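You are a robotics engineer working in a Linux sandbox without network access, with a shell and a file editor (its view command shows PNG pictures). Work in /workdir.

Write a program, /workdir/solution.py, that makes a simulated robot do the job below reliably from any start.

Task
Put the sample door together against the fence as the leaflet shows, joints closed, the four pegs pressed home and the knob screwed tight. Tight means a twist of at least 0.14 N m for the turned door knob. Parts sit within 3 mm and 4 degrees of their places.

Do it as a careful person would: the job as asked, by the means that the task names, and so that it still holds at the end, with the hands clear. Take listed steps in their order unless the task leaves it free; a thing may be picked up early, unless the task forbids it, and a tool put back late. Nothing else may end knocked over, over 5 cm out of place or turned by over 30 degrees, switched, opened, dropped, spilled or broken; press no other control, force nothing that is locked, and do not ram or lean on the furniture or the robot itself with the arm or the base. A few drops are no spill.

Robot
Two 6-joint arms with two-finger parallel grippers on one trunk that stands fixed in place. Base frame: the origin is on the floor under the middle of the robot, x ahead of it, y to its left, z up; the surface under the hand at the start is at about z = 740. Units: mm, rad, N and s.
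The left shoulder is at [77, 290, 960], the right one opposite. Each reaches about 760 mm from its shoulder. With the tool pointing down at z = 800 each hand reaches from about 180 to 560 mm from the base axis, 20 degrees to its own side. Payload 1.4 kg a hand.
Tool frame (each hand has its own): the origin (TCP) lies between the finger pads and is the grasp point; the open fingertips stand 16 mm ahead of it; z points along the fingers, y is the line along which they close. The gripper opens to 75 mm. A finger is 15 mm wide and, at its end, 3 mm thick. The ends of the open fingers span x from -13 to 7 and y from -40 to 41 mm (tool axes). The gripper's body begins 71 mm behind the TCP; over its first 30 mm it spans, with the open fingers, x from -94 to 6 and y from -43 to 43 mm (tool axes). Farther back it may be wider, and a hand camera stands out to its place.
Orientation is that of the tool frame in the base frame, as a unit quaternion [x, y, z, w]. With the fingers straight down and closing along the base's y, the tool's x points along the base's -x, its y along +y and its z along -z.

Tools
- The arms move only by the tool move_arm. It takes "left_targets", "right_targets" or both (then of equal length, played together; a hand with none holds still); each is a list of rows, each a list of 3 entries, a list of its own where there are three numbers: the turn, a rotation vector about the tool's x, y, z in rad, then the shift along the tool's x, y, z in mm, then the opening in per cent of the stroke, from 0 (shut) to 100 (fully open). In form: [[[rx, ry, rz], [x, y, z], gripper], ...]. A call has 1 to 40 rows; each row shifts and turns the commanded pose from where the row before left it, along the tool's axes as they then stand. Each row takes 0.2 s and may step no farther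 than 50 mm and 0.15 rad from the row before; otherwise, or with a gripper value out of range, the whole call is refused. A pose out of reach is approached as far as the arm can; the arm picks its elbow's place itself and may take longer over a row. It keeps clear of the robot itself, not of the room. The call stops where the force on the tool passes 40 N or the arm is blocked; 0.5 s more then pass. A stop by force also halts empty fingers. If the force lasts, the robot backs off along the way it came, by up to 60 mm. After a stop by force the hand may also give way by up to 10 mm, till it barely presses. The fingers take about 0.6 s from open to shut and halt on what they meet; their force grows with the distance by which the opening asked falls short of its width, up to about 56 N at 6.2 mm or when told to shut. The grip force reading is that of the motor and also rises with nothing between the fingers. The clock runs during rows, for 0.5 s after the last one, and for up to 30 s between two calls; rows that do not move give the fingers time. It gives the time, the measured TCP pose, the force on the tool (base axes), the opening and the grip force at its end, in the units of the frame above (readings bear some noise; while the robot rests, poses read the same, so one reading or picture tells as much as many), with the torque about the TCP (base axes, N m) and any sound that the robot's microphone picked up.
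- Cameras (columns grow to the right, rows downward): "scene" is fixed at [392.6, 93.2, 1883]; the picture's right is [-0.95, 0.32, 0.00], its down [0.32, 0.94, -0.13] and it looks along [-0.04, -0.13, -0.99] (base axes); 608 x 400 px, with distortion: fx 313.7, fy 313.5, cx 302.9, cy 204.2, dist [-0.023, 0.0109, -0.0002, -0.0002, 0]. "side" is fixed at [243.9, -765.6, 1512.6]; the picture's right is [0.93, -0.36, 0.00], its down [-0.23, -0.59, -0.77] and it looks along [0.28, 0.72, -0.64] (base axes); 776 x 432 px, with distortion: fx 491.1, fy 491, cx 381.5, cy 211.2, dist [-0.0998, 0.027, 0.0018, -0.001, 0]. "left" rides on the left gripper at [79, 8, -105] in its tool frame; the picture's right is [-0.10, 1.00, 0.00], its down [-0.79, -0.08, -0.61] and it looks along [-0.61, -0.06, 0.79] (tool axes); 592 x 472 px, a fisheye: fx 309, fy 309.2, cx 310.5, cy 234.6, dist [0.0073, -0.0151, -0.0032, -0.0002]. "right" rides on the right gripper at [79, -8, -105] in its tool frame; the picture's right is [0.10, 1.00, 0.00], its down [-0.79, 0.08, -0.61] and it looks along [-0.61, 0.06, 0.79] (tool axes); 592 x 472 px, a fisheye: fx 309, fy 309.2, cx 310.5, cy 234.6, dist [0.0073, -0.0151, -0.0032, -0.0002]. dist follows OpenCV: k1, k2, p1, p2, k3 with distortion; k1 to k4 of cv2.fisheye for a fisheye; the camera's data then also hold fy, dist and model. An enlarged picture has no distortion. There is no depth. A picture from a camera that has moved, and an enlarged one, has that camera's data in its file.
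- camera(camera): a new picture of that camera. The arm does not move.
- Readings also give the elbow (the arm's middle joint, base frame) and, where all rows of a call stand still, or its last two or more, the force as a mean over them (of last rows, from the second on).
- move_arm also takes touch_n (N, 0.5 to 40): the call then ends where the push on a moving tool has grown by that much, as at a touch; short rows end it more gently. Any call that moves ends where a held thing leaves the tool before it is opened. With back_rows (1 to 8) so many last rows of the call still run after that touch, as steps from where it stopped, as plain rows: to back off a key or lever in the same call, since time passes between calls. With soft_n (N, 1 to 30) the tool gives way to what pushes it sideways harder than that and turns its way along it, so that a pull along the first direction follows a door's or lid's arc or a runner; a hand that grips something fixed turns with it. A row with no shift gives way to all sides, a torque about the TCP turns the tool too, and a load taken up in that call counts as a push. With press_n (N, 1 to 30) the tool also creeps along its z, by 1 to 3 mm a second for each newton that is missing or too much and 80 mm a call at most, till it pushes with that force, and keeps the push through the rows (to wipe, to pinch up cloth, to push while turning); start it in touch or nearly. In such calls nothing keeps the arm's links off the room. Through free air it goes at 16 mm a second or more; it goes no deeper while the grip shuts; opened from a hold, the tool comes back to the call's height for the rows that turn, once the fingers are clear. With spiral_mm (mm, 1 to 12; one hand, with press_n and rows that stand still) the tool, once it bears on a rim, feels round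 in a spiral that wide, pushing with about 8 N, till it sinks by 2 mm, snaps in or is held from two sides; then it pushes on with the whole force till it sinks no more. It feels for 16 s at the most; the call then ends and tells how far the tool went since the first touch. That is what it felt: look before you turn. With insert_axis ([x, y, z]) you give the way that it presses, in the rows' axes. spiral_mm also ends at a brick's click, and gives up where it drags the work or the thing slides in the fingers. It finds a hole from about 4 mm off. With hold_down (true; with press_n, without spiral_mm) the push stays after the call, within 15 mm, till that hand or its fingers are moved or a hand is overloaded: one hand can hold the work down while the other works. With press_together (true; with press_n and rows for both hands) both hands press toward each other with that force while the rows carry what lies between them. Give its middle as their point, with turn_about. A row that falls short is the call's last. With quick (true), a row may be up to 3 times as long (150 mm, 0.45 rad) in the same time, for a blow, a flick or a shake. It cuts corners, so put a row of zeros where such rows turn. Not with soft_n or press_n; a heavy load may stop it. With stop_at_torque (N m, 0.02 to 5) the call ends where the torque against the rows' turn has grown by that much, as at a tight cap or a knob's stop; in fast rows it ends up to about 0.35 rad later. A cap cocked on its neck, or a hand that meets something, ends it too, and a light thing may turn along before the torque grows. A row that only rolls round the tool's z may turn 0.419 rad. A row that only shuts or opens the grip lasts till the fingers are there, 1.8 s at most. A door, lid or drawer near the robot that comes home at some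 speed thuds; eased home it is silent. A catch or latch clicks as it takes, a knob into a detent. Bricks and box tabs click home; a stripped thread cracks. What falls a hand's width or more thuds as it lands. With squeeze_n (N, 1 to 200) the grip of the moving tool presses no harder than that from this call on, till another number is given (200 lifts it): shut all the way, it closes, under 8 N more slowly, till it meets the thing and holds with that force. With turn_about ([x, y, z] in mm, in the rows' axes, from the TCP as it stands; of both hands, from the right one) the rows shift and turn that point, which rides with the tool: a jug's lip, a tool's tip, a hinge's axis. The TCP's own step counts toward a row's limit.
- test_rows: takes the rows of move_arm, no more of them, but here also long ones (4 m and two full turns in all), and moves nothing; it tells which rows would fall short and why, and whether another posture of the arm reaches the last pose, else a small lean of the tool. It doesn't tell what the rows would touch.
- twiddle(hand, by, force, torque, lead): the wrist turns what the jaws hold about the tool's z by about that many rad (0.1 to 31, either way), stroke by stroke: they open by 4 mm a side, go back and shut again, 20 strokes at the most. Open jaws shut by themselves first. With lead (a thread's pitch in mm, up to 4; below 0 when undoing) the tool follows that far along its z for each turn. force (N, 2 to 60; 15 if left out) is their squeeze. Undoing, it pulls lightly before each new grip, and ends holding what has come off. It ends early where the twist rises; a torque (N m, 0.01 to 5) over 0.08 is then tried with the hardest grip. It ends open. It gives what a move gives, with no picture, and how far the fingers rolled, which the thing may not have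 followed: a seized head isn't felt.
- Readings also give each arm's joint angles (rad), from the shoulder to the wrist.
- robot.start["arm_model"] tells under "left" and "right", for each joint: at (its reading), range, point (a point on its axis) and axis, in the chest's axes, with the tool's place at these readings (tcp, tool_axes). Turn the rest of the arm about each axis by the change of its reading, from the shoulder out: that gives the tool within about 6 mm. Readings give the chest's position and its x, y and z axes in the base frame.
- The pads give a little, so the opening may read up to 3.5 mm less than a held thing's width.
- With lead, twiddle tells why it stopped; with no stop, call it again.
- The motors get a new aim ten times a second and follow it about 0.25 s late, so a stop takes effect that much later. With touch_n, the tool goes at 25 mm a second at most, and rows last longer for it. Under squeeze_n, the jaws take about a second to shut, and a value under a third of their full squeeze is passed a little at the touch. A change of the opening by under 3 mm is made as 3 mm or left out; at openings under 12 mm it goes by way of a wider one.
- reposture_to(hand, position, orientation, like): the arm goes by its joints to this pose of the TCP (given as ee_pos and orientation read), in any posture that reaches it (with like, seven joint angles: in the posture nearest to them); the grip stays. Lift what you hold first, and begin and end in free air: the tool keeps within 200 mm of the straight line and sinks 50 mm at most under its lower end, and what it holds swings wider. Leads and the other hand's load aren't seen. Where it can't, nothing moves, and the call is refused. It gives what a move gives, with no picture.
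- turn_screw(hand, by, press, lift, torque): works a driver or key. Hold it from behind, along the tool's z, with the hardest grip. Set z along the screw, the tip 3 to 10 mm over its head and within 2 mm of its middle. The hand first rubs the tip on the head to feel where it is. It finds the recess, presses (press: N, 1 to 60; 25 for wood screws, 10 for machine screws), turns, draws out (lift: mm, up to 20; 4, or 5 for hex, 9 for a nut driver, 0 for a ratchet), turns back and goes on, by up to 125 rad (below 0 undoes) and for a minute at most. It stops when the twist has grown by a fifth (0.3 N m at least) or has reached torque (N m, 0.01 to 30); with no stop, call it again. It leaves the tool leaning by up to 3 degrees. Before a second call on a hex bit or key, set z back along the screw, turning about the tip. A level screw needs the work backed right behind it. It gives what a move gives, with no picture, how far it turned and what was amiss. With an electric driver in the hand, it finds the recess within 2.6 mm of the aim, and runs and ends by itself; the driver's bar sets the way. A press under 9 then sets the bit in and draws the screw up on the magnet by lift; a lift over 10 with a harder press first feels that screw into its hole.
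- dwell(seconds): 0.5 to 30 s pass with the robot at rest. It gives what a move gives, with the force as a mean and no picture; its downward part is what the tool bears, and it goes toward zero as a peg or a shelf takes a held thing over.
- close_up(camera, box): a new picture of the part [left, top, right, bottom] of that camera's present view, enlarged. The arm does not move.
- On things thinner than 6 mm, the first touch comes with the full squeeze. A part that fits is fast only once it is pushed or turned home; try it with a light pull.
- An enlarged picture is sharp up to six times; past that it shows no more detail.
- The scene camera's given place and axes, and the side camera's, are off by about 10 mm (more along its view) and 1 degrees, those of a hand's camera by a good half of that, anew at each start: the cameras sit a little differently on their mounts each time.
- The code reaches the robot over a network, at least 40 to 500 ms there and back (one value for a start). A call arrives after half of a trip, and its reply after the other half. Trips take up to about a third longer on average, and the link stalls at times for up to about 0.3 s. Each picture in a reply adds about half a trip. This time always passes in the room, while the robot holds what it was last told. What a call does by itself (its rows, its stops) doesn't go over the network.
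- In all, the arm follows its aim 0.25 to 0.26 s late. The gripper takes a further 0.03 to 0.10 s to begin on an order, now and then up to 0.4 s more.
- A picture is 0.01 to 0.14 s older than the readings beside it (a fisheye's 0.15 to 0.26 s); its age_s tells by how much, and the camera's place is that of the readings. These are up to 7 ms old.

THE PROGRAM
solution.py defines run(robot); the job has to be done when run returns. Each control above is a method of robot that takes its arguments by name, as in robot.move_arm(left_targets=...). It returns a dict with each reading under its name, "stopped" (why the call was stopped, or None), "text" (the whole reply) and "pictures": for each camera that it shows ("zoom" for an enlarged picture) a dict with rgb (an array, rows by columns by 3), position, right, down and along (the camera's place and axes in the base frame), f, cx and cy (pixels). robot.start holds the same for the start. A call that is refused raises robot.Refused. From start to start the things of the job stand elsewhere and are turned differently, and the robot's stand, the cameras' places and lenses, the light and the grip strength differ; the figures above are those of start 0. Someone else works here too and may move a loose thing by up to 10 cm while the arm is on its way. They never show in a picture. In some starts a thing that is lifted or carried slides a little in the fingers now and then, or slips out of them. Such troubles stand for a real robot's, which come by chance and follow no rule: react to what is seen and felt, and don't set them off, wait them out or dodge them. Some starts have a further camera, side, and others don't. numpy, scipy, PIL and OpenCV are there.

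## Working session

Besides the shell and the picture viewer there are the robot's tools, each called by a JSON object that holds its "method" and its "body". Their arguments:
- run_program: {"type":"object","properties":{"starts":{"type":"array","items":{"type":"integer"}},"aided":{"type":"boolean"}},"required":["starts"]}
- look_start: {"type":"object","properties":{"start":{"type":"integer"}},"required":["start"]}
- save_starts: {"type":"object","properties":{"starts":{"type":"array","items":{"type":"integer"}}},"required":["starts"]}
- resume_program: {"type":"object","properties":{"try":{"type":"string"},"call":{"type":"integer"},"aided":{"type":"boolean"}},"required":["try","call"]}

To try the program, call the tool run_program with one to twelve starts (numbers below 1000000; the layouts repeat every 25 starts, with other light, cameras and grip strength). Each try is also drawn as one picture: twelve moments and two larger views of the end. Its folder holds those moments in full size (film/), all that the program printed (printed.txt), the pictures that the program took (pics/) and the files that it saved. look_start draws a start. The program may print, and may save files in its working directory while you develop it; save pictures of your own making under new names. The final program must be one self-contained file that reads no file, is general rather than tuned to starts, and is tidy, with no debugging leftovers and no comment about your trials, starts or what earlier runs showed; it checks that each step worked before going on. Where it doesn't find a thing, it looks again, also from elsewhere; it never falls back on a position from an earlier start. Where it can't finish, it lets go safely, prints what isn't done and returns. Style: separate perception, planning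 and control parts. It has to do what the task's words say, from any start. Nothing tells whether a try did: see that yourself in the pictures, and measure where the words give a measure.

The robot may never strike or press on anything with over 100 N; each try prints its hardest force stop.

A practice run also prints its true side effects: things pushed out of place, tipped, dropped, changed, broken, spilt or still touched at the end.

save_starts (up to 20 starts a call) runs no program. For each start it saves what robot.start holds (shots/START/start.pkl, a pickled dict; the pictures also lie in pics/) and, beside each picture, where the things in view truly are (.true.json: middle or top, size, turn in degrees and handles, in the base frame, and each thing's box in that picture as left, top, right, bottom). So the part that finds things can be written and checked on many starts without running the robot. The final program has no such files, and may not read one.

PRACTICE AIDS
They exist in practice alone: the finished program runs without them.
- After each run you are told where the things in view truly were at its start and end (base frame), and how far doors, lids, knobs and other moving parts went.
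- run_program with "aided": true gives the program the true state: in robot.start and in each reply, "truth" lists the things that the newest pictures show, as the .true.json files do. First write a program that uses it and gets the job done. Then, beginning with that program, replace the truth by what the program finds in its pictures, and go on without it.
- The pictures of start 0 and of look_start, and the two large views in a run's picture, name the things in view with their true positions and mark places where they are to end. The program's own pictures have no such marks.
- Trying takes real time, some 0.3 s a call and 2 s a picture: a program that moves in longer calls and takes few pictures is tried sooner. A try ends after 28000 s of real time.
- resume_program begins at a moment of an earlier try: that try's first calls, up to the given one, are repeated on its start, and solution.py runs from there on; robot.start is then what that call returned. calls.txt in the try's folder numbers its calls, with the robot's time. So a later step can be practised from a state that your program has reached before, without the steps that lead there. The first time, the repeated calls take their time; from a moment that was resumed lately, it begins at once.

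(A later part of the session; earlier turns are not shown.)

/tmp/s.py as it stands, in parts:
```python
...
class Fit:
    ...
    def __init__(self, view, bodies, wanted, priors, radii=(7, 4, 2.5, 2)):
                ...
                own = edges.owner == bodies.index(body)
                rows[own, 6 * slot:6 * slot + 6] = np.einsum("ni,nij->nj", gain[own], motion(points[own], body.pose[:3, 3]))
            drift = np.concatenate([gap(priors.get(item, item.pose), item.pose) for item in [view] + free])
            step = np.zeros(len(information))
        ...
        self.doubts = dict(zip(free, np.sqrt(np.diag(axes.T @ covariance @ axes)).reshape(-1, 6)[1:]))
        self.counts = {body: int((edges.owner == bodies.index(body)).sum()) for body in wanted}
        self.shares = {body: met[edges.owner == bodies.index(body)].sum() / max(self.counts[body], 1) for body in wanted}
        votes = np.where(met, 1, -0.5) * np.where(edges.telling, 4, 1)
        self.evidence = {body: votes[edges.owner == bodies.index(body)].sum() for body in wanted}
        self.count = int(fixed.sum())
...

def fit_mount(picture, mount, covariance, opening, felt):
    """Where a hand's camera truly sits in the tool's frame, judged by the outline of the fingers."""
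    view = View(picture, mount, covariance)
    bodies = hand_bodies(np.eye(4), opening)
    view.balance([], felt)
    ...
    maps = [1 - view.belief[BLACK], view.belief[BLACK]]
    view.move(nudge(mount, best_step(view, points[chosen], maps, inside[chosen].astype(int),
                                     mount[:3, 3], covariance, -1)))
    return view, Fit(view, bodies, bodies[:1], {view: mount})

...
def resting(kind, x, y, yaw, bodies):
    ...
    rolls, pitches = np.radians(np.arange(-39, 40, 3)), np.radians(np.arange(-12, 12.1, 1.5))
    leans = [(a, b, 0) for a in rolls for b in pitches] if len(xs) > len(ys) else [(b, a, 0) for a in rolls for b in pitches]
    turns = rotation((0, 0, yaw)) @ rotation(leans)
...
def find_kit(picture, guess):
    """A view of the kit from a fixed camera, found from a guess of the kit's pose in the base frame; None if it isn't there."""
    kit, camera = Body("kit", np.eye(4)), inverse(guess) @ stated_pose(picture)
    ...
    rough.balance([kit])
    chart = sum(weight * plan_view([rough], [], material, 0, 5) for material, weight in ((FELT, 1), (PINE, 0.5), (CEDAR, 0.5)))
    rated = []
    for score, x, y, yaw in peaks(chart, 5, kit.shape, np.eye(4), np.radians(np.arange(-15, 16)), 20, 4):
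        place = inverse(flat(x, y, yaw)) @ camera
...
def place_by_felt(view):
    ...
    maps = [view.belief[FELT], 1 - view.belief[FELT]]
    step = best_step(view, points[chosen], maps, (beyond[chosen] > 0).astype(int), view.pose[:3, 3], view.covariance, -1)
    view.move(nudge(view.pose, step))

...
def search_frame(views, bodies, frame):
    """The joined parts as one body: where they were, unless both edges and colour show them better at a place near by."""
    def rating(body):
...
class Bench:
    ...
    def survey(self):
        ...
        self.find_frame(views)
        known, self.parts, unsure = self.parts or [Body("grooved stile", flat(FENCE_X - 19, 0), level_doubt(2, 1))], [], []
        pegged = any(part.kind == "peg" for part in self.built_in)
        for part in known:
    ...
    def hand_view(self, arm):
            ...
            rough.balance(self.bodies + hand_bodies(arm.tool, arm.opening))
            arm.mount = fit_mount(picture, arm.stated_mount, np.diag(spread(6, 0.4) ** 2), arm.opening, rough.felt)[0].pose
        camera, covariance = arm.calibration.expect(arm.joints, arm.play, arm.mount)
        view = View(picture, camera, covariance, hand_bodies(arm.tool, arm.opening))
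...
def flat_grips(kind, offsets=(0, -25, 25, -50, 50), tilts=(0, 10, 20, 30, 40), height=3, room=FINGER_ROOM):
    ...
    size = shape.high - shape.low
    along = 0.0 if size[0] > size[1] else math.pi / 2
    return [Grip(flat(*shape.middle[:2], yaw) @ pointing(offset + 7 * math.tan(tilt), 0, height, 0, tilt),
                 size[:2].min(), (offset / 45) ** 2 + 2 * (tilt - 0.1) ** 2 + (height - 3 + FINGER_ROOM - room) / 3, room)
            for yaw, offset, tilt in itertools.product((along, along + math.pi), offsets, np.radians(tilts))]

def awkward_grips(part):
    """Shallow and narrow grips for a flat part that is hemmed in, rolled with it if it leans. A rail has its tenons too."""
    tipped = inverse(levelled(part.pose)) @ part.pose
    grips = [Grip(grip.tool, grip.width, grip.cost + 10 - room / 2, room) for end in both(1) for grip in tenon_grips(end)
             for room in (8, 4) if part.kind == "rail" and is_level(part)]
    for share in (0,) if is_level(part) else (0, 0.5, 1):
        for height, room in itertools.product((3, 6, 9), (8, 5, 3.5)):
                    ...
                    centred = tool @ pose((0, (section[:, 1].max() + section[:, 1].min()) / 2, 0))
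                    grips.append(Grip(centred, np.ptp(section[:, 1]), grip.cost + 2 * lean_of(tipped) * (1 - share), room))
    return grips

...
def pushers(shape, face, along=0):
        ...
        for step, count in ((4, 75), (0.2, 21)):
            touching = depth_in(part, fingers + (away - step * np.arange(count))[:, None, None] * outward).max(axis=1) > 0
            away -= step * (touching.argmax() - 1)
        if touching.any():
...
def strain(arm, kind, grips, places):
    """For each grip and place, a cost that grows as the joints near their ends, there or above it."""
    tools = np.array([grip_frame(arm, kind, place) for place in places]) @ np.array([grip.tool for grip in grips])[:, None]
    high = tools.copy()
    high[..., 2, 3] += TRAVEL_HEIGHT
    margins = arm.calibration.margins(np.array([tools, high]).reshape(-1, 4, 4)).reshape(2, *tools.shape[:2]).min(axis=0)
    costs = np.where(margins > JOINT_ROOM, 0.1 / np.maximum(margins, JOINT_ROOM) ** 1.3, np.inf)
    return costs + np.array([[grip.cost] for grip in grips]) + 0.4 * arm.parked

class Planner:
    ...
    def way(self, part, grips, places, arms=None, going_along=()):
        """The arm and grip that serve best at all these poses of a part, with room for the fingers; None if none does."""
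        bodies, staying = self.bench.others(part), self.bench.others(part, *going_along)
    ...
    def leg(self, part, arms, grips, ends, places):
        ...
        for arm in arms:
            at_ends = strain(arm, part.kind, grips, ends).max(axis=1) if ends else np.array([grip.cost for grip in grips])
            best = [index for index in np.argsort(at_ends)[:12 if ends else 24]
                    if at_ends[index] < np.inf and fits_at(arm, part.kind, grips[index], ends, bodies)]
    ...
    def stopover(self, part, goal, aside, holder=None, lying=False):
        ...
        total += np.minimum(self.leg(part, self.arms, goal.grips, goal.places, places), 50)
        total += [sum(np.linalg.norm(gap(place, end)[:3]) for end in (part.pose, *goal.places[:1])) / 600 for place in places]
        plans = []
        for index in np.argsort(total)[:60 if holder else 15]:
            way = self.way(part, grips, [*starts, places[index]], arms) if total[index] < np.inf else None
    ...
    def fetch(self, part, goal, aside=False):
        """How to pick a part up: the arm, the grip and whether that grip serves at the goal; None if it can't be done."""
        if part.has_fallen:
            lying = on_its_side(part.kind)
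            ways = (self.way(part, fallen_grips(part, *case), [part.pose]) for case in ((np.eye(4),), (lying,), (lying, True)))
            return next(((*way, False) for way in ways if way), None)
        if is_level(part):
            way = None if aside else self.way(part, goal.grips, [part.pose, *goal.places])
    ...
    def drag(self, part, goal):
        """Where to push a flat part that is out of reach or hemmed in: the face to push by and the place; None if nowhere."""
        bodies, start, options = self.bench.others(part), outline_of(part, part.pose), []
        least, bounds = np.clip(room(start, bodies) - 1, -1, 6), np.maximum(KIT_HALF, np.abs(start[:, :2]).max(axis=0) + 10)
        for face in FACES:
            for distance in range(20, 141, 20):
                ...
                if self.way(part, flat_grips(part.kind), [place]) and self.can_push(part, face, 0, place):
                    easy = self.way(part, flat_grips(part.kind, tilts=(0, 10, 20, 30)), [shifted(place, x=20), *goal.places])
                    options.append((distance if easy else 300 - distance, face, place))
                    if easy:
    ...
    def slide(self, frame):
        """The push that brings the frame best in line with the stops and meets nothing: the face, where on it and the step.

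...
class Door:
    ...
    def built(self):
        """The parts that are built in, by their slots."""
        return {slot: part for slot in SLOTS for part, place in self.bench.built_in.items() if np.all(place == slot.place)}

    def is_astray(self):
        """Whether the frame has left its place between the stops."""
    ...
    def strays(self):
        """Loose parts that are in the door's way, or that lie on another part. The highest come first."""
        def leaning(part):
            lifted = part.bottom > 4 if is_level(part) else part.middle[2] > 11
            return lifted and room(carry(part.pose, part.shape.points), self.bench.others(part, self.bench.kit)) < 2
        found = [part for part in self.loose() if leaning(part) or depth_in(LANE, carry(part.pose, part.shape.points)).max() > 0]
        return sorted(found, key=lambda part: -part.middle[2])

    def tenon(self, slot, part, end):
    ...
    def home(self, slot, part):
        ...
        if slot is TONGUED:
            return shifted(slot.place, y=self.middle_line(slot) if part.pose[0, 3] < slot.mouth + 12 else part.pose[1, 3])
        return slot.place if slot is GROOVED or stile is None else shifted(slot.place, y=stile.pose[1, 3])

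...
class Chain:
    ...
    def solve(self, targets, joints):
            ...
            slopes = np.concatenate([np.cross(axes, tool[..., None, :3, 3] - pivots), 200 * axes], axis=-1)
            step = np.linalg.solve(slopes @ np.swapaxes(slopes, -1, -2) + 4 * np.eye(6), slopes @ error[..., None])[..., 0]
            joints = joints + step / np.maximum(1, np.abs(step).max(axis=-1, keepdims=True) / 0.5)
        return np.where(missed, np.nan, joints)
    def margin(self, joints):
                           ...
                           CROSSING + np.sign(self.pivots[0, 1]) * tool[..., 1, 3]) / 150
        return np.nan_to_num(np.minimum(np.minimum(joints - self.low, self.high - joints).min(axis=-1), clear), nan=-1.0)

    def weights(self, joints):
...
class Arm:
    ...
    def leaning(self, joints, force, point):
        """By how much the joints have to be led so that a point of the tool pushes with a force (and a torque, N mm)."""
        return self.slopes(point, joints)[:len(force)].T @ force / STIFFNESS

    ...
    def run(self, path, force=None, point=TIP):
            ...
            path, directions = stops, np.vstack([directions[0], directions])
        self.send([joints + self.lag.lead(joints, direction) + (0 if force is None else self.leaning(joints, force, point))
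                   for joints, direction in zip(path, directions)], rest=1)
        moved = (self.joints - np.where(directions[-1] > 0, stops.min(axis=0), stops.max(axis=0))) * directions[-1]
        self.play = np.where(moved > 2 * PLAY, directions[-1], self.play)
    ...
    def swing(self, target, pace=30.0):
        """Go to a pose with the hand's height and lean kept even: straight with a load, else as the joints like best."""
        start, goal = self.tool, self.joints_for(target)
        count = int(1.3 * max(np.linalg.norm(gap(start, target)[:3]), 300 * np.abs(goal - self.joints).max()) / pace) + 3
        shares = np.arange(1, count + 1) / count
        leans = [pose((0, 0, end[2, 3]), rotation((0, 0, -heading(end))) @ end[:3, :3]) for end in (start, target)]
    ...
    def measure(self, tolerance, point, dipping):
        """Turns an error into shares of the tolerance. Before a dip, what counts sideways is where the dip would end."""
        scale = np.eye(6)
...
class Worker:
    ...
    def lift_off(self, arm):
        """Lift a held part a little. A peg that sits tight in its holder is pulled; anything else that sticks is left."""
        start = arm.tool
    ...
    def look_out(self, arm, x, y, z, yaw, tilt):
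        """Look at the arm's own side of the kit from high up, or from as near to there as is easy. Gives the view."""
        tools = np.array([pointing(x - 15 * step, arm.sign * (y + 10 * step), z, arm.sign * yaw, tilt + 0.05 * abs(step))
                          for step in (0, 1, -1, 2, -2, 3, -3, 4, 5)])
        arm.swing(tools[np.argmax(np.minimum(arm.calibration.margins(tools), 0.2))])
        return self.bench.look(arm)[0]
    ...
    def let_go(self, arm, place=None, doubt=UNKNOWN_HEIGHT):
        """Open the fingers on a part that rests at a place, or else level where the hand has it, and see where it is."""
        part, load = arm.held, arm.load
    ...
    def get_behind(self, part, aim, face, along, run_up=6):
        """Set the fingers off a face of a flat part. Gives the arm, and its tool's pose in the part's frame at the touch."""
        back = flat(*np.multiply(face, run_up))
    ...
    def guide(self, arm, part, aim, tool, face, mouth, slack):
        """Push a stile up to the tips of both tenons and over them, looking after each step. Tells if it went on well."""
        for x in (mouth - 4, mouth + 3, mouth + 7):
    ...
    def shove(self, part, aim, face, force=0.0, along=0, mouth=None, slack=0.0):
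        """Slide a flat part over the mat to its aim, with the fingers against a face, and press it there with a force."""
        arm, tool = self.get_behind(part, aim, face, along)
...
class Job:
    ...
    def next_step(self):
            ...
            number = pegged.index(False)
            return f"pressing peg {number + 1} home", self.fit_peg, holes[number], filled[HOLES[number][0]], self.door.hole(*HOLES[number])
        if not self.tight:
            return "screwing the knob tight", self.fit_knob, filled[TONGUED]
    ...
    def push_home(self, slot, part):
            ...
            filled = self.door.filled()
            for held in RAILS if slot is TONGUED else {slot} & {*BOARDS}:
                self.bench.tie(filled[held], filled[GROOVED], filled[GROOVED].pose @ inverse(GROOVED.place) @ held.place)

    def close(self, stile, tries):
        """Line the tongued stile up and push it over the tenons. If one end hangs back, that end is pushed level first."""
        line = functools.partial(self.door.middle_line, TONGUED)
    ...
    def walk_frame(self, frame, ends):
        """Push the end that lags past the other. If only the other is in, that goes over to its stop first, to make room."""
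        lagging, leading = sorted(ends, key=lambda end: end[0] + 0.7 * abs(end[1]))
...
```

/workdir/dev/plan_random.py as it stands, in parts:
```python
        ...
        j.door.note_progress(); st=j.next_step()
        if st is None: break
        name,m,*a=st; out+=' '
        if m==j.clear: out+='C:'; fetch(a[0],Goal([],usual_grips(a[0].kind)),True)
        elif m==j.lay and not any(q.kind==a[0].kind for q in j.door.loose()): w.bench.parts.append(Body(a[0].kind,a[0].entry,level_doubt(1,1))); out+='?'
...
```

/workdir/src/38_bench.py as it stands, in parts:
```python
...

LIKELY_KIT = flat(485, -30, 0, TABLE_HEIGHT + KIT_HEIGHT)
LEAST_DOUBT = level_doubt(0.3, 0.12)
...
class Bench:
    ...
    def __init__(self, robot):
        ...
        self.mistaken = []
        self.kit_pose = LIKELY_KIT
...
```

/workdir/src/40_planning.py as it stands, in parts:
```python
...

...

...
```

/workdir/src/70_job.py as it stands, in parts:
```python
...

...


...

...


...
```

```bash
cd /workdir; pkill -f plan_random.py; python3 - <<'E'
import sys; sys.path.insert(0,'dev')
from ed import *
f='src/30_vision.py'
sub(f,'''                rows[own, 6 * slot:6 * slot + 6] = np.einsum("ni,nij->nj", gain[own], motion(points[own], body.pose[:3, 3]))
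''','''                moves = motion(points[own], body.pose[:3, 3])
                rows[own, 6 * slot:6 * slot + 6] = np.einsum("ni,nij->nj", gain[own], moves)
''')
sub(f,'''        self.counts = {body: int((edges.owner == bodies.index(body)).sum()) for body in wanted}
        self.shares = {body: met[edges.owner == bodies.index(body)].sum() / max(self.counts[body], 1) for body in wanted}
''','''        owned = {body: edges.owner == bodies.index(body) for body in wanted}
        self.counts = {body: int(owned[body].sum()) for body in wanted}
        self.shares = {body: met[owned[body]].sum() / max(self.counts[body], 1) for body in wanted}
''')
sub(f,"votes[edges.owner == bodies.index(body)].sum()","votes[owned[body]].sum()")
f='src/35_search.py'
sub(f,"    leans = [(a, b, 0) for a in rolls for b in pitches] if len(xs) > len(ys) else [(b, a, 0) for a in rolls for b in pitches]","    leans = [(roll, pitch, 0) if len(xs) > len(ys) else (pitch, roll, 0) for roll in rolls for pitch in pitches]")
sub(f,"A view of the kit from a fixed camera, found from a guess of the kit's pose in the base frame; None if it isn't there.","A view of the kit from a fixed camera, sought round a pose in the base frame; None if it isn't there.")
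sub(f,'''    chart = sum(weight * plan_view([rough], [], material, 0, 5) for material, weight in ((FELT, 1), (PINE, 0.5), (CEDAR, 0.5)))
''','''    chart = sum(weight * plan_view([rough], [], material, 0, 5)
                for material, weight in ((FELT, 1), (PINE, 0.5), (CEDAR, 0.5)))
''')
sub(f,'''    step = best_step(view, points[chosen], maps, (beyond[chosen] > 0).astype(int), view.pose[:3, 3], view.covariance, -1)
''','''    outside = (beyond[chosen] > 0).astype(int)
    step = best_step(view, points[chosen], maps, outside, view.pose[:3, 3], view.covariance, -1)
''')
sub(f,"where they were, unless both edges and colour show them better at a place near by.","where they were, unless edges and colour both show them better near by.")
f='src/38_bench.py'
sub(f,'''        known, self.parts, unsure = self.parts or [Body("grooved stile", flat(FENCE_X - 19, 0), level_doubt(2, 1))], [], []
''','''        known = self.parts or [Body("grooved stile", flat(FENCE_X - 19, 0), level_doubt(2, 1))]
        self.parts, unsure = [], []
''')
sub(f,'''            arm.mount = fit_mount(picture, arm.stated_mount, np.diag(spread(6, 0.4) ** 2), arm.opening, rough.felt)[0].pose
''','''            arm.mount = fit_mount(picture, arm.stated_mount, arm.opening, rough.felt)
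''')
f='src/30_vision.py'
sub(f,'def fit_mount(picture, mount, covariance, opening, felt):','def fit_mount(picture, mount, opening, felt):')
sub(f,'''    view = View(picture, mount, covariance)
    bodies = hand''','''    view = View(picture, mount, np.diag(spread(6, 0.4) ** 2))
    bodies = hand''')
sub(f,'''    view.move(nudge(mount, best_step(view, points[chosen], maps, inside[chosen].astype(int),
                                     mount[:3, 3], covariance, -1)))
    return view, Fit(view, bodies, bodies[:1], {view: mount})''','''    step = best_step(view, points[chosen], maps, inside[chosen].astype(int), mount[:3, 3], view.covariance, -1)
    view.move(nudge(mount, step))
    Fit(view, bodies, bodies[:1], {view: mount})
    return view.pose''')
f='src/40_planning.py'
sub(f,'''                 size[:2].min(), (offset / 45) ** 2 + 2 * (tilt - 0.1) ** 2 + (height - 3 + FINGER_ROOM - room) / 3, room)
''','''                 size[:2].min(), (offset / 45) ** 2 + 2 * (tilt - 0.1) ** 2 + cramped, room)
''')
sub(f,'''    along = 0.0 if size[0] > size[1] else math.pi / 2
''','''    along = 0.0 if size[0] > size[1] else math.pi / 2
    cramped = (height - 3 + FINGER_ROOM - room) / 3
''')
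sub(f,"Shallow and narrow grips for a flat part that is hemmed in, rolled with it if it leans. A rail has its tenons too.","Shallow and narrow grips for a flat part that is hemmed in, rolled with it if it leans; a rail's tenons too.")
sub(f,'''    grips = [Grip(grip.tool, grip.width, grip.cost + 10 - room / 2, room) for end in both(1) for grip in tenon_grips(end)
             for room in (8, 4) if part.kind == "rail" and is_level(part)]
''','''    grips = [Grip(grip.tool, grip.width, grip.cost + 10 - room / 2, room) for end in both(1)
             for grip in tenon_grips(end) for room in (8, 4) if part.kind == "rail" and is_level(part)]
''')
sub(f,'''                    grips.append(Grip(centred, np.ptp(section[:, 1]), grip.cost + 2 * lean_of(tipped) * (1 - share), room))
''','''                    cost = grip.cost + 2 * lean_of(tipped) * (1 - share)
                    grips.append(Grip(centred, np.ptp(section[:, 1]), cost, room))
''')
sub(f,'''            touching = depth_in(part, fingers + (away - step * np.arange(count))[:, None, None] * outward).max(axis=1) > 0
''','''            shifts = (away - step * np.arange(count))[:, None, None] * outward
            touching = depth_in(part, fingers + shifts).max(axis=1) > 0
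''')
sub(f,'''    tools = np.array([grip_frame(arm, kind, place) for place in places]) @ np.array([grip.tool for grip in grips])[:, None]
''','''    frames = np.array([grip_frame(arm, kind, place) for place in places])
    tools = frames @ np.array([grip.tool for grip in grips])[:, None]
''')
sub(f,'''    margins = arm.calibration.margins(np.array([tools, high]).reshape(-1, 4, 4)).reshape(2, *tools.shape[:2]).min(axis=0)
''','''    margins = arm.calibration.margins(np.array([tools, high]).reshape(-1, 4, 4))
    margins = margins.reshape(2, *tools.shape[:2]).min(axis=0)
''')
sub(f,"The arm and grip that serve best at all these poses of a part, with room for the fingers; None if none does.","The arm and grip that serve best at all these poses of a part, with room for the fingers; or None.")
sub(f,'''            at_ends = strain(arm, part.kind, grips, ends).max(axis=1) if ends else np.array([grip.cost for grip in grips])
''','''            at_ends = np.array([grip.cost for grip in grips])
            if ends:
                at_ends = strain(arm, part.kind, grips, ends).max(axis=1)
''')
sub(f,'''        total += [sum(np.linalg.norm(gap(place, end)[:3]) for end in (part.pose, *goal.places[:1])) / 600 for place in places]
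''','''        total += [sum(np.linalg.norm(gap(place, end)[:3]) for end in (part.pose, *goal.places[:1])) / 600
                  for place in places]
''')
sub(f,"How to pick a part up: the arm, the grip and whether that grip serves at the goal; None if it can't be done.","How to pick a part up: the arm, the grip and whether that grip serves at the goal; or None.")
sub(f,'''            ways = (self.way(part, fallen_grips(part, *case), [part.pose]) for case in ((np.eye(4),), (lying,), (lying, True)))
''','''            ways = (self.way(part, fallen_grips(part, *case), [part.pose])
                    for case in ((np.eye(4),), (lying,), (lying, True)))
''')
sub(f,"Where to push a flat part that is out of reach or hemmed in: the face to push by and the place; None if nowhere.","Where to push a flat part that is out of reach or hemmed in: the face to push by and the place; or None.")
sub(f,'''        least, bounds = np.clip(room(start, bodies) - 1, -1, 6), np.maximum(KIT_HALF, np.abs(start[:, :2]).max(axis=0) + 10)
''','''        least = np.clip(room(start, bodies) - 1, -1, 6)
        bounds = np.maximum(KIT_HALF, np.abs(start[:, :2]).max(axis=0) + 10)
''')
sub(f,'''                    easy = self.way(part, flat_grips(part.kind, tilts=(0, 10, 20, 30)), [shifted(place, x=20), *goal.places])
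''','''                    upright = flat_grips(part.kind, tilts=(0, 10, 20, 30))
                    easy = self.way(part, upright, [shifted(place, x=20), *goal.places])
''')
sub(f,"The push that brings the frame best in line with the stops and meets nothing: the face, where on it and the step.","The push that brings the frame best in line with the stops: the face, where on it and the step.")
sub(f,'''        return {slot: part for slot in SLOTS for part, place in self.bench.built_in.items() if np.all(place == slot.place)}
''','''        return {slot: part for slot in SLOTS
                for part, place in self.bench.built_in.items() if np.all(place == slot.place)}
''')
sub(f,'''        def leaning(part):
            lifted = part.bottom > 4 if is_level(part) else part.middle[2] > 11
            return lifted and room(carry(part.pose, part.shape.points), self.bench.others(part, self.bench.kit)) < 2
        found = [part for part in self.loose() if leaning(part) or depth_in(LANE, carry(part.pose, part.shape.points)).max() > 0]
        return sorted(found, key=lambda part: -part.middle[2])
''','''        def is_stray(part):
            points = carry(part.pose, part.shape.points)
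            lifted = part.bottom > 4 if is_level(part) else part.middle[2] > 11
            on_another = lifted and room(points, self.bench.others(part, self.bench.kit)) < 2
            return on_another or depth_in(LANE, points).max() > 0
        return sorted(filter(is_stray, self.loose()), key=lambda part: -part.middle[2])
''')
sub(f,'''            return shifted(slot.place, y=self.middle_line(slot) if part.pose[0, 3] < slot.mouth + 12 else part.pose[1, 3])
''','''            entering = part.pose[0, 3] < slot.mouth + 12
            return shifted(slot.place, y=self.middle_line(slot) if entering else part.pose[1, 3])
''')
f='src/50_arm.py'
sub(f,'''            step = np.linalg.solve(slopes @ np.swapaxes(slopes, -1, -2) + 4 * np.eye(6), slopes @ error[..., None])[..., 0]
''','''            damped = slopes @ np.swapaxes(slopes, -1, -2) + 4 * np.eye(6)
            step = np.linalg.solve(damped, slopes @ error[..., None])[..., 0]
''')
sub(f,'''        return np.nan_to_num(np.minimum(np.minimum(joints - self.low, self.high - joints).min(axis=-1), clear), nan=-1.0)
''','''        to_ends = np.minimum(joints - self.low, self.high - joints).min(axis=-1)
        return np.nan_to_num(np.minimum(to_ends, clear), nan=-1.0)
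''')
sub(f,"By how much the joints have to be led so that a point of the tool pushes with a force (and a torque, N mm).","By how much the joints have to be led so that a point of the tool pushes with a force.")
sub(f,"self.slopes(point, joints)[:len(force)].T","self.slopes(point, joints)[:3].T")
sub(f,'''        self.send([joints + self.lag.lead(joints, direction) + (0 if force is None else self.leaning(joints, force, point))
                   for joints, direction in zip(path, directions)], rest=1)
''','''        push = NO_FORCE if force is None else force
        self.send([joints + self.lag.lead(joints, direction) + self.leaning(joints, push, point)
                   for joints, direction in zip(path, directions)], rest=1)
''')
sub(f,"Go to a pose with the hand's height and lean kept even: straight with a load, else as the joints like best.","Go to a pose at an even height and lean: straight with a load, else as the joints like best.")
sub(f,'''        count = int(1.3 * max(np.linalg.norm(gap(start, target)[:3]), 300 * np.abs(goal - self.joints).max()) / pace) + 3
''','''        length = max(np.linalg.norm(gap(start, target)[:3]), 300 * np.abs(goal - self.joints).max())
        count = int(1.3 * length / pace) + 3
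''')
sub(f,"Turns an error into shares of the tolerance. Before a dip, what counts sideways is where the dip would end.","Turns an error into shares of the tolerance. Before a dip, what counts sideways is where it would end.")
f='src/60_skills.py'
sub(f,"A peg that sits tight in its holder is pulled; anything else that sticks is left.","A peg that is tight in its holder is pulled; all else that sticks is left.")
sub(f,'''        tools = np.array([pointing(x - 15 * step, arm.sign * (y + 10 * step), z, arm.sign * yaw, tilt + 0.05 * abs(step))
                          for step in (0, 1, -1, 2, -2, 3, -3, 4, 5)])
''','''        side = arm.sign
        tools = np.array([pointing(x - 15 * step, side * (y + 10 * step), z, side * yaw, tilt + 0.05 * abs(step))
                          for step in (0, 1, -1, 2, -2, 3, -3, 4, 5)])
''')
sub(f,"Open the fingers on a part that rests at a place, or else level where the hand has it, and see where it is.","Open the fingers on a part that rests at a place, or else where the hand has it, and see where it is.")
sub(f,"Set the fingers off a face of a flat part. Gives the arm, and its tool's pose in the part's frame at the touch.","Set the fingers off a face of a flat part. Gives the arm, and its tool's pose on the part at the touch.")
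sub(f,"Push a stile up to the tips of both tenons and over them, looking after each step. Tells if it went on well.","Push a stile up to both tenons and over their tips, looking after each step. Tells if it went on well.")
sub(f,"Slide a flat part over the mat to its aim, with the fingers against a face, and press it there with a force.","Slide a flat part to its aim, with the fingers against a face, and press it there with a force.")
f='src/70_job.py'
sub(f,'''            return f"pressing peg {number + 1} home", self.fit_peg, holes[number], filled[HOLES[number][0]], self.door.hole(*HOLES[number])
''','''            slot, side = HOLES[number]
            return f"pressing peg {number + 1} home", self.fit_peg, holes[number], filled[slot], self.door.hole(slot, side)
'''.replace('''            return f"pressing peg {number + 1} home", self.fit_peg, holes[number], filled[slot], self.door.hole(slot, side)
''','''            stile, home = filled[slot], self.door.hole(slot, side)
            return f"pressing peg {number + 1} home", self.fit_peg, holes[number], stile, home
'''))
sub(f,'''            for held in RAILS if slot is TONGUED else {slot} & {*BOARDS}:
                self.bench.tie(filled[held], filled[GROOVED], filled[GROOVED].pose @ inverse(GROOVED.place) @ held.place)
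''','''            for held in RAILS if slot is TONGUED else {slot} & {*BOARDS}:
                stile = filled[GROOVED]
                self.bench.tie(filled[held], stile, stile.pose @ inverse(GROOVED.place) @ held.place)
''')
sub(f,"Line the tongued stile up and push it over the tenons. If one end hangs back, that end is pushed level first.","Line the tongued stile up and push it over the tenons. An end that hangs back is pushed level first.")
sub(f,"Push the end that lags past the other. If only the other is in, that goes over to its stop first, to make room.","Push the end that lags past the other. If only the other is in, that first goes over to its stop.")
E
grep -n "leaning(\|force=" src/*.py | grep -v "def " | cut -c1-170; grep -n "fit_mount" dev/*.py | cut -c1-100; python3 build.py /tmp/s.py; python3 dev/lint.py /tmp/s.py; cat /tmp/pr1.txt /tmp/pr2.txt | cut -c1-100
```

```text
src/50_arm.py:352:        self.send([joints + self.lag.lead(joints, direction) + self.leaning(joints, push, point)
src/50_arm.py:419:            give = direction @ self.slopes(TIP)[:3] @ self.leaning(self.joints, direction, TIP)
src/50_arm.py:427:        lead = gap(self.chain.place(joints), self.chain.place(joints + self.leaning(joints, force, point)))
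src/50_arm.py:432:        self.send([joints + self.lag.lead(joints, 0) + self.leaning(joints, force, point)], rest=1)
src/50_arm.py:436:        low, high = (joints + self.lag.lead(joints, 0) + self.leaning(joints, force, point) for force in (steady, peak))
src/60_skills.py:50:        arm.line(start, force=NO_FORCE)
src/60_skills.py:271:        arm.line(shifted(arm.tool, *part.pose[:3, :3] @ (6 * face[0], 6 * face[1], 4)), force=NO_FORCE)
src/60_skills.py:393:        arm.line(arm.tool, force=-4 * UP, point=arm.hold[:3, 3])
src/60_skills.py:394:        arm.orbit(arm.tool, arm.load[:3, 3], last - first, force=-8 * UP)
src/60_skills.py:497:            arm.line(raised(arm.tool, float(ground(self.bench.bodies, part.middle)) - part.bottom), force=NO_FORCE)
dev/finger2.py:15:    M=inverse(lib.tool_of(st,h))@campose(p); v,f=lib.fit_mount(p,M,np.diag(spread(
dev/solution_043.py:746:def fit_mount(picture, mount, covariance, opening, felt):
dev/solution_043.py:1112:            arm.mount = fit_mount(picture, arm.stated_mount, np.diag(spread
dev/solution_next.py:762:def fit_mount(picture, mount, covariance, opening, felt):
dev/solution_next.py:1209:            arm.mount = fit_mount(picture, arm.stated_mount, np.diag(sprea
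dev/t_hand.py:11:        if h not in M: vm,fm=fit_mount(p,inverse(T)@C,np.diag(spread(6,.4)**2),w,v.
unused top []
dups []
undefined []
3204 lines; >120: 0 >130: 0
1000 (460 -30)  C:r0S(-120 -270 0) C:r0S(-120 -240 0) C:r0S(-120 -240 0) C:r0S(-120 -240 0) C:r0S(-1
1001 (510 20)  C:r10S(-120 -270 0) C:r0S(-120 -270 0) C:r0S(-120 -270 0) C:r0S(-120 -270 0) C:r0S(-1
1060 (460 70)  R:r10S(-60 -120 -90)l20 pl16r frr20 R:r20S(-40 -30 180)l10 pl16r frl20 B:l0 pl10r B:l
1061 (510 20)  C:r0S(-120 -180 0) C:r0S(-120 -180 0) C:r0S(-120 -180 0) C:r0S(-120 -180 0) C:r0S(-12
1062 (510 20)  R:r20S(-60 -240 -90)r10 pr28r frr30 R:r30S(-80 30 90)l10 pl28r frl30 B:l10 pl32r B:l0
1063 (460 70)  R:r20S(-20 -120 -90)l20 pl16r frr20 R:r20S(-40 -30 180)l10 pl16r frl20 B:l0 pl10r B:l
1064 (510 -80)  R:r10S(-20 -60 -90)r0 pr28r frr20 R:r10S(-80 30 90)l20 pr28r frl30 B:l20 pr25r B:l20
```

```bash
cd /workdir; python3 - <<'E'
import sys; sys.path.insert(0,'dev')
from ed import *
f='src/40_planning.py'
s=open(f).read()
a=s.index('    def free_places'); b=s.index('    def leg(')
new='''    def free_places(self, part, aside, lying):
        """Poses in which a part rests on the mat with room all round it, and what each costs.

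        Aside means out of the door's way. At a cost, a flat part may lie closer to the others or jut out over the kit.
        """
        bodies, is_flat = self.bench.others(part) + [LANE] * aside, part.kind in FLAT_PARTS
        yaws = np.radians((0, 90, 180, 270) if is_flat else (90, 135, 180, 225, 270) if lying else (0,))
        resting = on_its_side(part.kind) if lying else np.eye(4)
        places, costs = [], []
        for x, y, yaw in itertools.product((-134, *range(-120, 101, 20)), range(-390, 391, 30), yaws):
            points = outline_of(part, flat(x, y, yaw))
            jutting = np.abs(points[:, :2]).max(axis=0) - KIT_HALF + 4 + 30 * lying
            limits = (12 if x < 0 else 0, 45) if is_flat else 0
            gap_left = room(points, bodies) if np.all(jutting < limits) else 0
            if gap_left > (7 if is_flat else 13):
                places.append(flat(x, y, yaw) @ resting)
                costs.append(0 if gap_left > 13 and jutting.max() < 0 else 10 + 13 - gap_left + max(jutting[0], 0) / 3)
        return places, costs

'''
open(f,'w').write(s[:a]+new+s[b:])
sub(f,'''        places = self.free_places(part, aside, lying)
        if not places:
            return None
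        total = self.leg(part, arms, grips, starts, places)
''','''        places, costs = self.free_places(part, aside, lying)
        if not places:
            return None
        total = self.leg(part, arms, grips, starts, places) + costs
''')
sub(f,'10 + 13 - gap_left','23 - gap_left')
sub('dev/plan_random.py',"        if st is None: break\n","        if st is None: break\n        if out.count('C:')>5: out+='[CLEARLOOP]'; break\n")
E
grep -n free_places dev/*.py | grep -v solution_; (OMP_NUM_THREADS=1 OPENBLAS_NUM_THREADS=1 python3 dev/plan_random.py $(seq 1000 1059) > /tmp/pr1.txt 2>&1 &) ; (OMP_NUM_THREADS=1 OPENBLAS_NUM_THREADS=1 python3 dev/plan_random.py $(seq 1060 1119) > /tmp/pr2.txt 2>&1 &); sleep 570; cat /tmp/pr1.txt /tmp/pr2.txt | wc -l;  cat /tmp/pr1.txt /tmp/pr2.txt | grep "\[\|None\|Error" | cut -c1-700
```

```text
80
1027 (510 -130)  R:r10 pr28r frr20 R:r10S(-80 60 90)l30 pl28r frr30 B:l20 pr25r B:l20 pr25r B:l20 pr25r B:[FAIL] pr25r sqr27r27 T:r0S(-120 -180 0)r0 pr25r sider10rr10rr10rl10rr20rl20r P:r28 P:r40 P:r28 P:r35 K:r11 sweep (0 220) bo(-184.4 393.3 -17.0 -1.3 0.0) bo(-108.3 346.3 0.0 0.3 0.0) bo(-12.9 337.2 0.0 -22.1 0.0) bo(115.7 332.3 0.0 166.3 0.0) kn(-50.0 -375.0 0.0 0.0 0.0) ra(29.4 -204.3 0.0 0.2 0.0) ra(-19.5 -268.0 0.0 -11.0 0.0) to(-148.2 -370.1 -0.2 17.9 9.5) 12s
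1040 (460 70)  C:l10S(-40 180 90) C:r16S(-100 -30 180) C:l0S(-100 -30 180) C:l0S(-100 -30 180) C:l0S(-100 -30 180) C:l0S(-100 -30 180)[CLEARLOOP] bo(-166.8 348.2 -5.6 -164.1 15.7) bo(-96.0 209.9 0.0 0.9 0.0) bo(43.3 316.5 0.0 4.3 0.0) bo(120.7 355.0 0.0 9.9 0.0) kn(-50.0 -375.0 0.0 0.0 0.0) ra(26.2 -208.0 0.0 -12.0 0.0) ra(-10.3 -312.2 0.0 166.5 0.0) to(-154.8 -226.9 -5.0 178.4 39.0) 14s
```

```bash
cd /workdir; cat > /tmp/d1.py <<'E'
import sys; sys.argv=['x']; exec(open('/workdir/dev/plan_random.py').read())
r=R(); r.start=start_of(1027%25); j=Job(r); w=j.worker; K,B=layout(1027)
for a in w.arms: a.calibration=Calibration(a.chain,K)
p=[b for b in B if b.kind=='board' and b.pose[0,3]>100][0]; p.doubt=level_doubt(1,1); w.bench.parts=[p]
for face in FACES:
    for d in (20,40,80):
        place=p.pose@flat(*np.multiply(face,-d))
        G=pushers(p.shape,face,0); a=w.arms[0]
        T=np.array([p.pose@flat(*np.multiply(face,6))@g.tool for g in G]); m=a.calibration.margins(T); m2=a.calibration.margins(np.array([raised(t,50) for t in T]))
        print(face,d,ps(place),sh(w.planner.way(p,flat_grips('board'),[place])),sh(w.planner.can_push(p,face,0,place)),np.minimum(m,m2).max().round(3),m.max().round(3))
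E
python3 /tmp/d1.py; sleep 200;  cat /tmp/pr1.txt /tmp/pr2.txt | wc -l;  cat /tmp/pr1.txt /tmp/pr2.txt | grep "\[\|None\|Error" | cut -c1-700 | grep -v "^1027\|^1040"
```

```text
(-1, 0) 20 (96.3 337.0 0.0 166.3 0.0) None l40r0 0.817 0.85
(-1, 0) 40 (76.8 341.7 0.0 166.3 0.0) None l40r0 0.817 0.85
(-1, 0) 80 (38.0 351.2 0.0 166.3 0.0) l0 l40r0 0.817 0.85
(1, 0) 20 (135.1 327.6 0.0 166.3 0.0) None l32r0 1.255 1.255
(1, 0) 40 (154.6 322.9 0.0 166.3 0.0) None l40r0 1.255 1.255
(1, 0) 80 (193.4 313.4 0.0 166.3 0.0) None l40r0 1.255 1.255
(0, -1) 20 (111.0 312.9 0.0 166.3 0.0) None l40r0 0.872 0.905
(0, -1) 40 (106.3 293.4 0.0 166.3 0.0) None l40r0 0.872 0.905
(0, -1) 80 (96.8 254.6 0.0 166.3 0.0) None l40r0 0.872 0.905
(0, 1) 20 (120.4 351.7 0.0 166.3 0.0) None l30r0 0.993 1.023
(0, 1) 40 (125.1 371.2 0.0 166.3 0.0) None l30r0 0.993 1.023
(0, 1) 80 (134.6 410.0 0.0 166.3 0.0) None l30r0 0.993 1.023
118
```

```bash
cd /workdir; python3 - <<'E'
import sys; sys.path.insert(0,'dev')
from ed import *
f='src/40_planning.py'
sub(f,'''        bounds = np.maximum(KIT_HALF, np.abs(start[:, :2]).max(axis=0) + 10)
''','''        bounds = np.maximum(KIT_HALF + (0, JUTTING), np.abs(start[:, :2]).max(axis=0) + 10)
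''')
sub(f,'''                if room(points, bodies) < least or np.any(np.abs(points[:, :2]) > bounds):
''','''                tipping = abs(place[1, 3]) > max(KIT_HALF[1] - 20, abs(part.pose[1, 3]) + 10)
                if tipping or room(points, bodies) < least or np.any(np.abs(points[:, :2]) > bounds):
''')
sub(f,'(12 if x < 0 else 0, 45)','(12 if x < 0 else 0, JUTTING)')
sub(f,'LAYING_ROOM = 2.0\n','LAYING_ROOM = 2.0\nJUTTING = 45.0\n')
f='src/38_bench.py'
sub(f,'LIKELY_KIT = flat(485, -30, 0, TABLE_HEIGHT + KIT_HEIGHT)','WITHIN_REACH = flat(485, -30, 0, TABLE_HEIGHT + KIT_HEIGHT)')
sub(f,'self.kit_pose = LIKELY_KIT','self.kit_pose = WITHIN_REACH')
E
grep -ln LIKELY_KIT dev/*.py; (OMP_NUM_THREADS=1 OPENBLAS_NUM_THREADS=1 python3 dev/plan_test.py > /tmp/pt.txt 2>&1 &); OMP_NUM_THREADS=1 OPENBLAS_NUM_THREADS=1 python3 dev/plan_random.py 1027 | cut -c1-300; sleep 330; cat /tmp/pt.txt | cut -c1-330;  cat /tmp/pr1.txt /tmp/pr2.txt | grep -c "sweep"
```

```text
dev/solution_043.py
dev/solution_next.py
dev/t_kit.py
1027 (510 -130)  R:r10 pr28r frr20 R:r10S(-80 60 90)l30 pl28r frr30 B:l20 pr25r B:l20 pr25r B:l20 pr25r B:Dl40r0(-1, 0)>l20 pr25r sqr27r27 T:r0S(-120 -180 0)r0 pr25r sider10rr10rr10rl10rr20rl20r P:r28 P:r40 P:r28 P:r35 K:r11 sweep (0 220)  12s
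0 (460 20)  R:r10 pl16r frr20 R:r20S(-60 30 90)l10 pl16r frl20 B:l0 pl15r B:l0 pl10r B:l0 pr5r0 B:l0 pr5r0 sqr20l20 T:r10 pr0r0 sider10rr10rr10rl10rl10rl10r P:r28 P:r45 P:r11 P:r20 K:r11 sweep (220 220) 4s
1 (460 20)  R:r10 pl16r frr20 R:r10S(-120 -30 90)l10 pl16r frl20 B:l0 pl15r B:l0 pl10r B:l0 pl5r0 B:l0S(-120 210 0)l10 pl5r0 sqr20l20 T:r10 pr0r0 sider10rr10rr10rl10rl10rl10r P:r28 P:r45 P:r11 P:r20 K:r11 sweep (220 220) 6s
2 (510 -30)  R:r20 pr28r frr30 R:r20S(-80 30 90)l20 pr28r frl30 B:l10 pr32r B:l10 pr25r B:l10 pl25r B:Dl40r0(1, 0)>l10 pl25r sqr27l27 T:r10 pl25r sider10rr10rr20rl10rl10rl20r P:r35 P:r20S(-120 -60 0)l35 P:r28 P:r35 K:r11 sweep (220 220) 10s
3 (510 20)  R:r20 pr28r frr30 R:r20S(-100 30 90)l10 pl28r frl30 B:l0 pl32r B:l0 pl25r B:l0 pl25r B:Dl40r0(1, 0)>l0 pl25r sqr27l27 T:r10 pl25r sider10rr10rr20rl10rl10rl20r P:r35 P:r20S(-120 -90 0)l35 P:r28 P:r28 K:r11 sweep (220 220) 11s
4 (510 20)  ? pl40r R:r20 pl28r frr30 R:r20S(-120 -30 90)l10 pl28r frl30 B:l10 pl32r B:l10 pl25r B:l0 pl25r B:Dl40r0(1, 0)>l0 pl25r sqr27l27 T:r10 pl25r sider10rr10rr20rl10rl10rl20r P:r35 P:r20S(-120 -90 0)l35 P:r28 P:r28 K:r11 sweep (220 220) 11s
5 (460 -130)  R:r10 pr16r frr20 R:r30 pl16r frr30 B:l20 pr5r0 B:l20 pr5r0 B:l20 pr5r0 B:l30 pr5r0 sqr20l20 T:r0 pr0r0 sider10rr10rr10rr10rl10rl10r P:r20 P:r35 P:r20 P:r28 K:r11 sweep (0 220) 1s
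6 (460 -30)  C:l10S(-120 270 0) R:r10 pr16r frr20 R:r10S(-80 30 90)l10 pr16r frl20 B:l10 pr15r B:l10 pr5r0 B:l10 pr5r0 B:l10 pr5r0 sqr20l20 T:r0 pl0r0 sider10rr10rr10rl10rl10rl10r P:r28 P:r45 P:r11 P:r20 K:r11 sweep (220 220) 6s
7 (510 -80)  R:r20 pr28r frr20 R:r10S(-80 30 90)l20 pr28r frl30 B:l20 pr25r B:l20 pr25r B:l20 pr25r B:Dl40r0(1, 0)>l20 pr25r sqr27l27 T:r0 pl25r sider10rr10rr20rl10rl10rl20r P:r28 P:r45 P:r28 P:r35 K:r11 sweep (0 220) 7s
8 (510 -80)  C:r19S(-120 0 0) C:l20S(-120 270 0) R:r20 pr28r frr20 R:r10S(-80 30 90)l20 pl28r frl30 B:l20 pr25r B:l20 pr25r B:l20 pr25r B:Dl40r0(1, 0)>l20 pr25r sqr27l27 T:r0 pr25r sider10rr10rr20rl10rl10rl20r P:r28 P:r45 P:r28 P:r35 K:r11 sweep (0 220) 12s
9 (510 -30)  ? pr40r R:r20 pr28r frr30 R:r20S(-80 30 90)l20 pl28r frl30 B:l10 pr32r B:l10 pr25r B:l10 pl25r B:Dl40r0(1, 0)>l10 pl25r sqr27l27 T:r0 pl25r sider10rr10rr20rl10rl10rl20r P:r35 P:r20S(-120 -60 0)l35 P:r28 P:r35 K:r11 sweep (220 220) 10s
10 (510 -30)  R:r20 pr28r frr30 R:r20S(-80 30 90)l20 pr28r frl30 B:l10 pr32r B:l10 pr25r B:l10 pr25r B:Dl40r0(1, 0)>l10 pr25r sqr27l27 T:r0 pr25r sider10rr10rr20rl10rl10rl20r P:r35 P:r20S(-120 -60 0)l35 P:r28 P:r35 K:r11 sweep (220 220) 10s
11 (460 -30)  R:r10 pr16r frr20 R:r10S(-80 30 90)l10 pr16r frl20 B:l10 pr15r B:l10 pr5r0 B:l10 pr5r0 B:l10 pl5r0 sqr20l20 T:r0 pl0r0 sider10rr10rr10rl10rl10rl10r P:r28 P:r45 P:r11 P:r20 K:r11 sweep (220 220) 4s
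12 (510 70)  R:r20 pl28r frr30 R:r20S(-120 -60 90)l10 pl28r frl20 B:l0r5S(-120 210 180)l0 pl25r B:l0 pl25r B:l0 pl25r B:Dl40r0(1, 0)>l0 pl25r sqr27l27 T:r18S(-120 -270 0)r20 pl25r sider10rr10rr20rl10rl10rl20r P:r40 P:r20S(-20 -150 0)l28 P:r20 P:r28S(-120 -60 0)l11 K:r11S(-120 -90 0)l11 sweep (220 0) 23s
13 (460 20)  R:r10 pl16r frr20 R:r20S(-60 30 90)l10 pl16r frl20 B:l0 pl15r B:l0 pl10r B:l0 pr5r0 B:l17S(-120 300 0)l0 pr5r0 sqr20l20 T:r0 pr0r0 sider10rr10rr10rl10rl10rl10r P:r28 P:r45 P:r11 P:r20 K:r11 sweep (220 220) 7s
14 (510 -30)  C:l0S(-120 270 180) R:r20 pr28r frr30 R:r20S(-80 30 90)l20 pl28r frl30 B:l10 pr32r B:l10 pr25r B:l10 pl25r B:Dl40r0(1, 0)>l10 pl25r sqr27l27 T:r0 pl25r sider10rr10rr20rl10rl10rl20r P:r35 P:r20S(-120 -60 0)l35 P:r28 P:r35 K:r11 sweep (220 220) 13s
15 (510 20)  C:l0r4S(-120 270 0) R:r20 pr28r frr30 R:r20S(-100 30 90)l10 pl28r frl30 B:l10 pl32r B:l10 pl25r B:l0 pr25r B:Dl40r0(1, 0)>l0 pr25r sqr27l27 T:r10 pl25r sider10rr10rr20rl10rl10rl20r P:r35 P:r20S(-120 -90 0)l35 P:r28 P:r28 K:r11 sweep (220 220) 13s
16 (460 -30)  R:r10 pr16r frr20 R:r30 pr16r frl20 B:l10 pr15r B:l10 pr5r0 B:l10 pr5r0 B:l10 pl5r0 sqr20l20 T:r10 pl0r0 sider10rr10rr10rl10rl10rl10r P:r28 P:r45 P:r11 P:r20 K:r11 sweep (220 220) 1s
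17 (510 -80)  R:r20 pr28r frr20 R:r10S(-80 30 90)l20 pl28r frl30 B:l20 pr25r B:l20 pr25r B:l20 pr25r B:Dl40r0(1, 0)>l20 pl25r sqr27l27 T:r0 pl25r sider10rr10rr20rl10rl10rl20r P:r28 P:r45 P:r28 P:r35 K:r11 sweep (0 220) 7s
18 (510 20)  R:r20 pl28r frr30 R:r20S(-100 30 90)l10 pl28r frl30 B:l10 pl32r B:l10 pl25r B:l0 pl25r B:Dl40r0(1, 0)>l0 pl25r sqr27l27 T:r10 pl25r sider10rr10rr20rl10rl10rl20r P:r35 P:r20S(-120 -90 0)l35 P:r28 P:r28 K:r11 sweep (220 220) 10s
19 (510 -30)  R:r20S(-100 -120 -90)r0 pr28r frr30 R:r20S(-80 30 90)l20 pl28r frl30 B:l10 pr32r B:l10 pr25r B:l10 pl25r B:Dl40r0(1, 0)>l10 pl25r sqr27l27 T:r0 pl25r sider10rr10rr20rl10rl10rl20r P:r35 P:r20S(-120 -60 0)l35 P:r28 P:r35 K:r11 sweep (220 220) 15s
20 (460 -30)  R:r10 pr16r frr20 R:r10S(-80 30 90)l10 pr16r frl20 B:l10 pr15r B:l10 pr5r0 B:l10 pr5r0 B:l10 pr5r0 sqr20l20 T:r0 pl0r0 sider10rr10rr10rl10rl10rl10r P:r28 P:r45 P:r11 P:r20 K:r11 sweep (220 220) 4s
21 (510 -80)  R:r20 pr28r frr20 R:r10S(-80 30 90)l20 pl28r frl30 B:l20 pr25r B:l20 pr25r B:l20 pr25r B:Dl40r0(1, 0)>l20 pl25r sqr27l27 T:r0 pr25r sider10rr10rr20rl10rl10rl20r P:r28 P:r45 P:r28 P:r35 K:r11 sweep (0 220) 6s
22 (510 20)  R:r20 pl28r frr30 R:r20S(-100 30 90)l10 pl28r frl30 B:l0 pl32r B:l10 pl25r B:l0 pl25r B:Dl40r0(1, 0)>l0 pl25r sqr27l27 T:r10 pr25r sider10rr10rr20rl10rl10rl20r P:r35 P:r20S(-120 -90 0)l35 P:r28 P:r28 K:r11 sweep (220 220) 10s
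23 (460 70)  R:r10 pl16r frr20 R:r20S(-120 -30 90)l10 pl16r frl20 B:l0 pl10r B:l0 pl5r0 B:l0 pl5r0 B:l0 pl5r0 sqr20l20 T:r10 pr0r0 sidel10rl10rr10rl10rl10rl10r P:r28 P:r11S(-40 -150 0)l20 P:r11 P:r20S(-120 -30 0)l0 K:r11 sweep (220 220) 11s
24 (510 -80)  R:r20 pr28r frr20 R:r10S(-80 30 90)l20 pr28r frl30 B:l20 pr25r B:l20 pr25r B:l20 pr25r B:Dl40r0(1, 0)>l20 pr25r sqr27r27 T:r0 pr25r sider10rr10rr20rl10rl10rl20r P:r28 P:r45 P:r28 P:r35 K:r11 sweep (0 220) 7s
119
```

```bash
cd /workdir; python3 - <<'E'
import sys; sys.path.insert(0,'dev')
from ed import *
f='src/70_job.py'
s=open(f).read()
a=s.index('    def run(self):'); b=s.index('def run(robot)')
new='''    def run(self):
        """Whatever goes wrong in a step, the hands are freed and the bench is looked at anew."""
        for _ in range(MOST_STEPS):
            try:
                if self.advance():
                    self.worker.survey()
                    if self.next_step() is None:
                        print("The door is finished.")
                        return
            except Exception as trouble:
                print(f"While {self.task}: {trouble}.")
                self.tries["trouble"] += 0.4
                self.free_hands()
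            if max(self.tries.values(), default=0) > TRIES:
                break
        print(f"Not done: {self.task} and the steps after it.")
        self.free_hands(park=True)

    def free_hands(self, park=False):
        try:
            self.worker.recover()
            for arm in self.worker.arms if park else ():
                self.worker.park(arm)
        except Exception as trouble:
            print(f"While freeing the hands: {trouble}.")


'''
open(f,'w').write(s[:a]+new+s[b:])
sub(f,'TRIES = 8\n','TRIES = 8\nMOST_STEPS = 120\n')
sub(f,'        self.begun = set()\n','        self.task = "finding the parts"\n        self.begun = set()\n')
f='src/50_arm.py'
sub(f,'''            self.read(self.robot.move_arm(**{f"{self.side}_targets": rows[first:first + 40]}, **options))
''','''            try:
                self.read(self.robot.move_arm(**{f"{self.side}_targets": rows[first:first + 40]}, **options))
            except self.robot.Refused as refusal:
                self.find_command(2 * FRICTION_LAG)
                raise Trouble(f"a move of the {self.side} arm was refused: {refusal}") from None
''')
E
grep -n "Refused\|def run\|Job.run\|\.run()" dev/harness.py dev/sol_*.py | head; python3 build.py; python3 dev/lint.py solution.py; cp solution.py dev/solution_053.py
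```

```text
dev/harness.py:15:    def __init__(s,r): s._r=r; s.start=r.start; s.Refused=r.Refused
dev/harness.py:77:    def run(a,path,force=None,point=TIP):
dev/harness.py:135:    def run(a,path,force=None,point=TIP):
dev/sol_drop.py:11:    Job(robot).run()
dev/sol_drop.py:12:def run(robot): guarded(go, robot)
dev/sol_frame106.py:13:    j.run()
dev/sol_frame106.py:14:def run(robot): guarded(go, robot)
dev/sol_full.py:5:    Job(robot).run()
dev/sol_full.py:6:def run(robot): guarded(go, robot)
unused top []
dups []
undefined []
3223 lines; >120: 0 >130: 0
```

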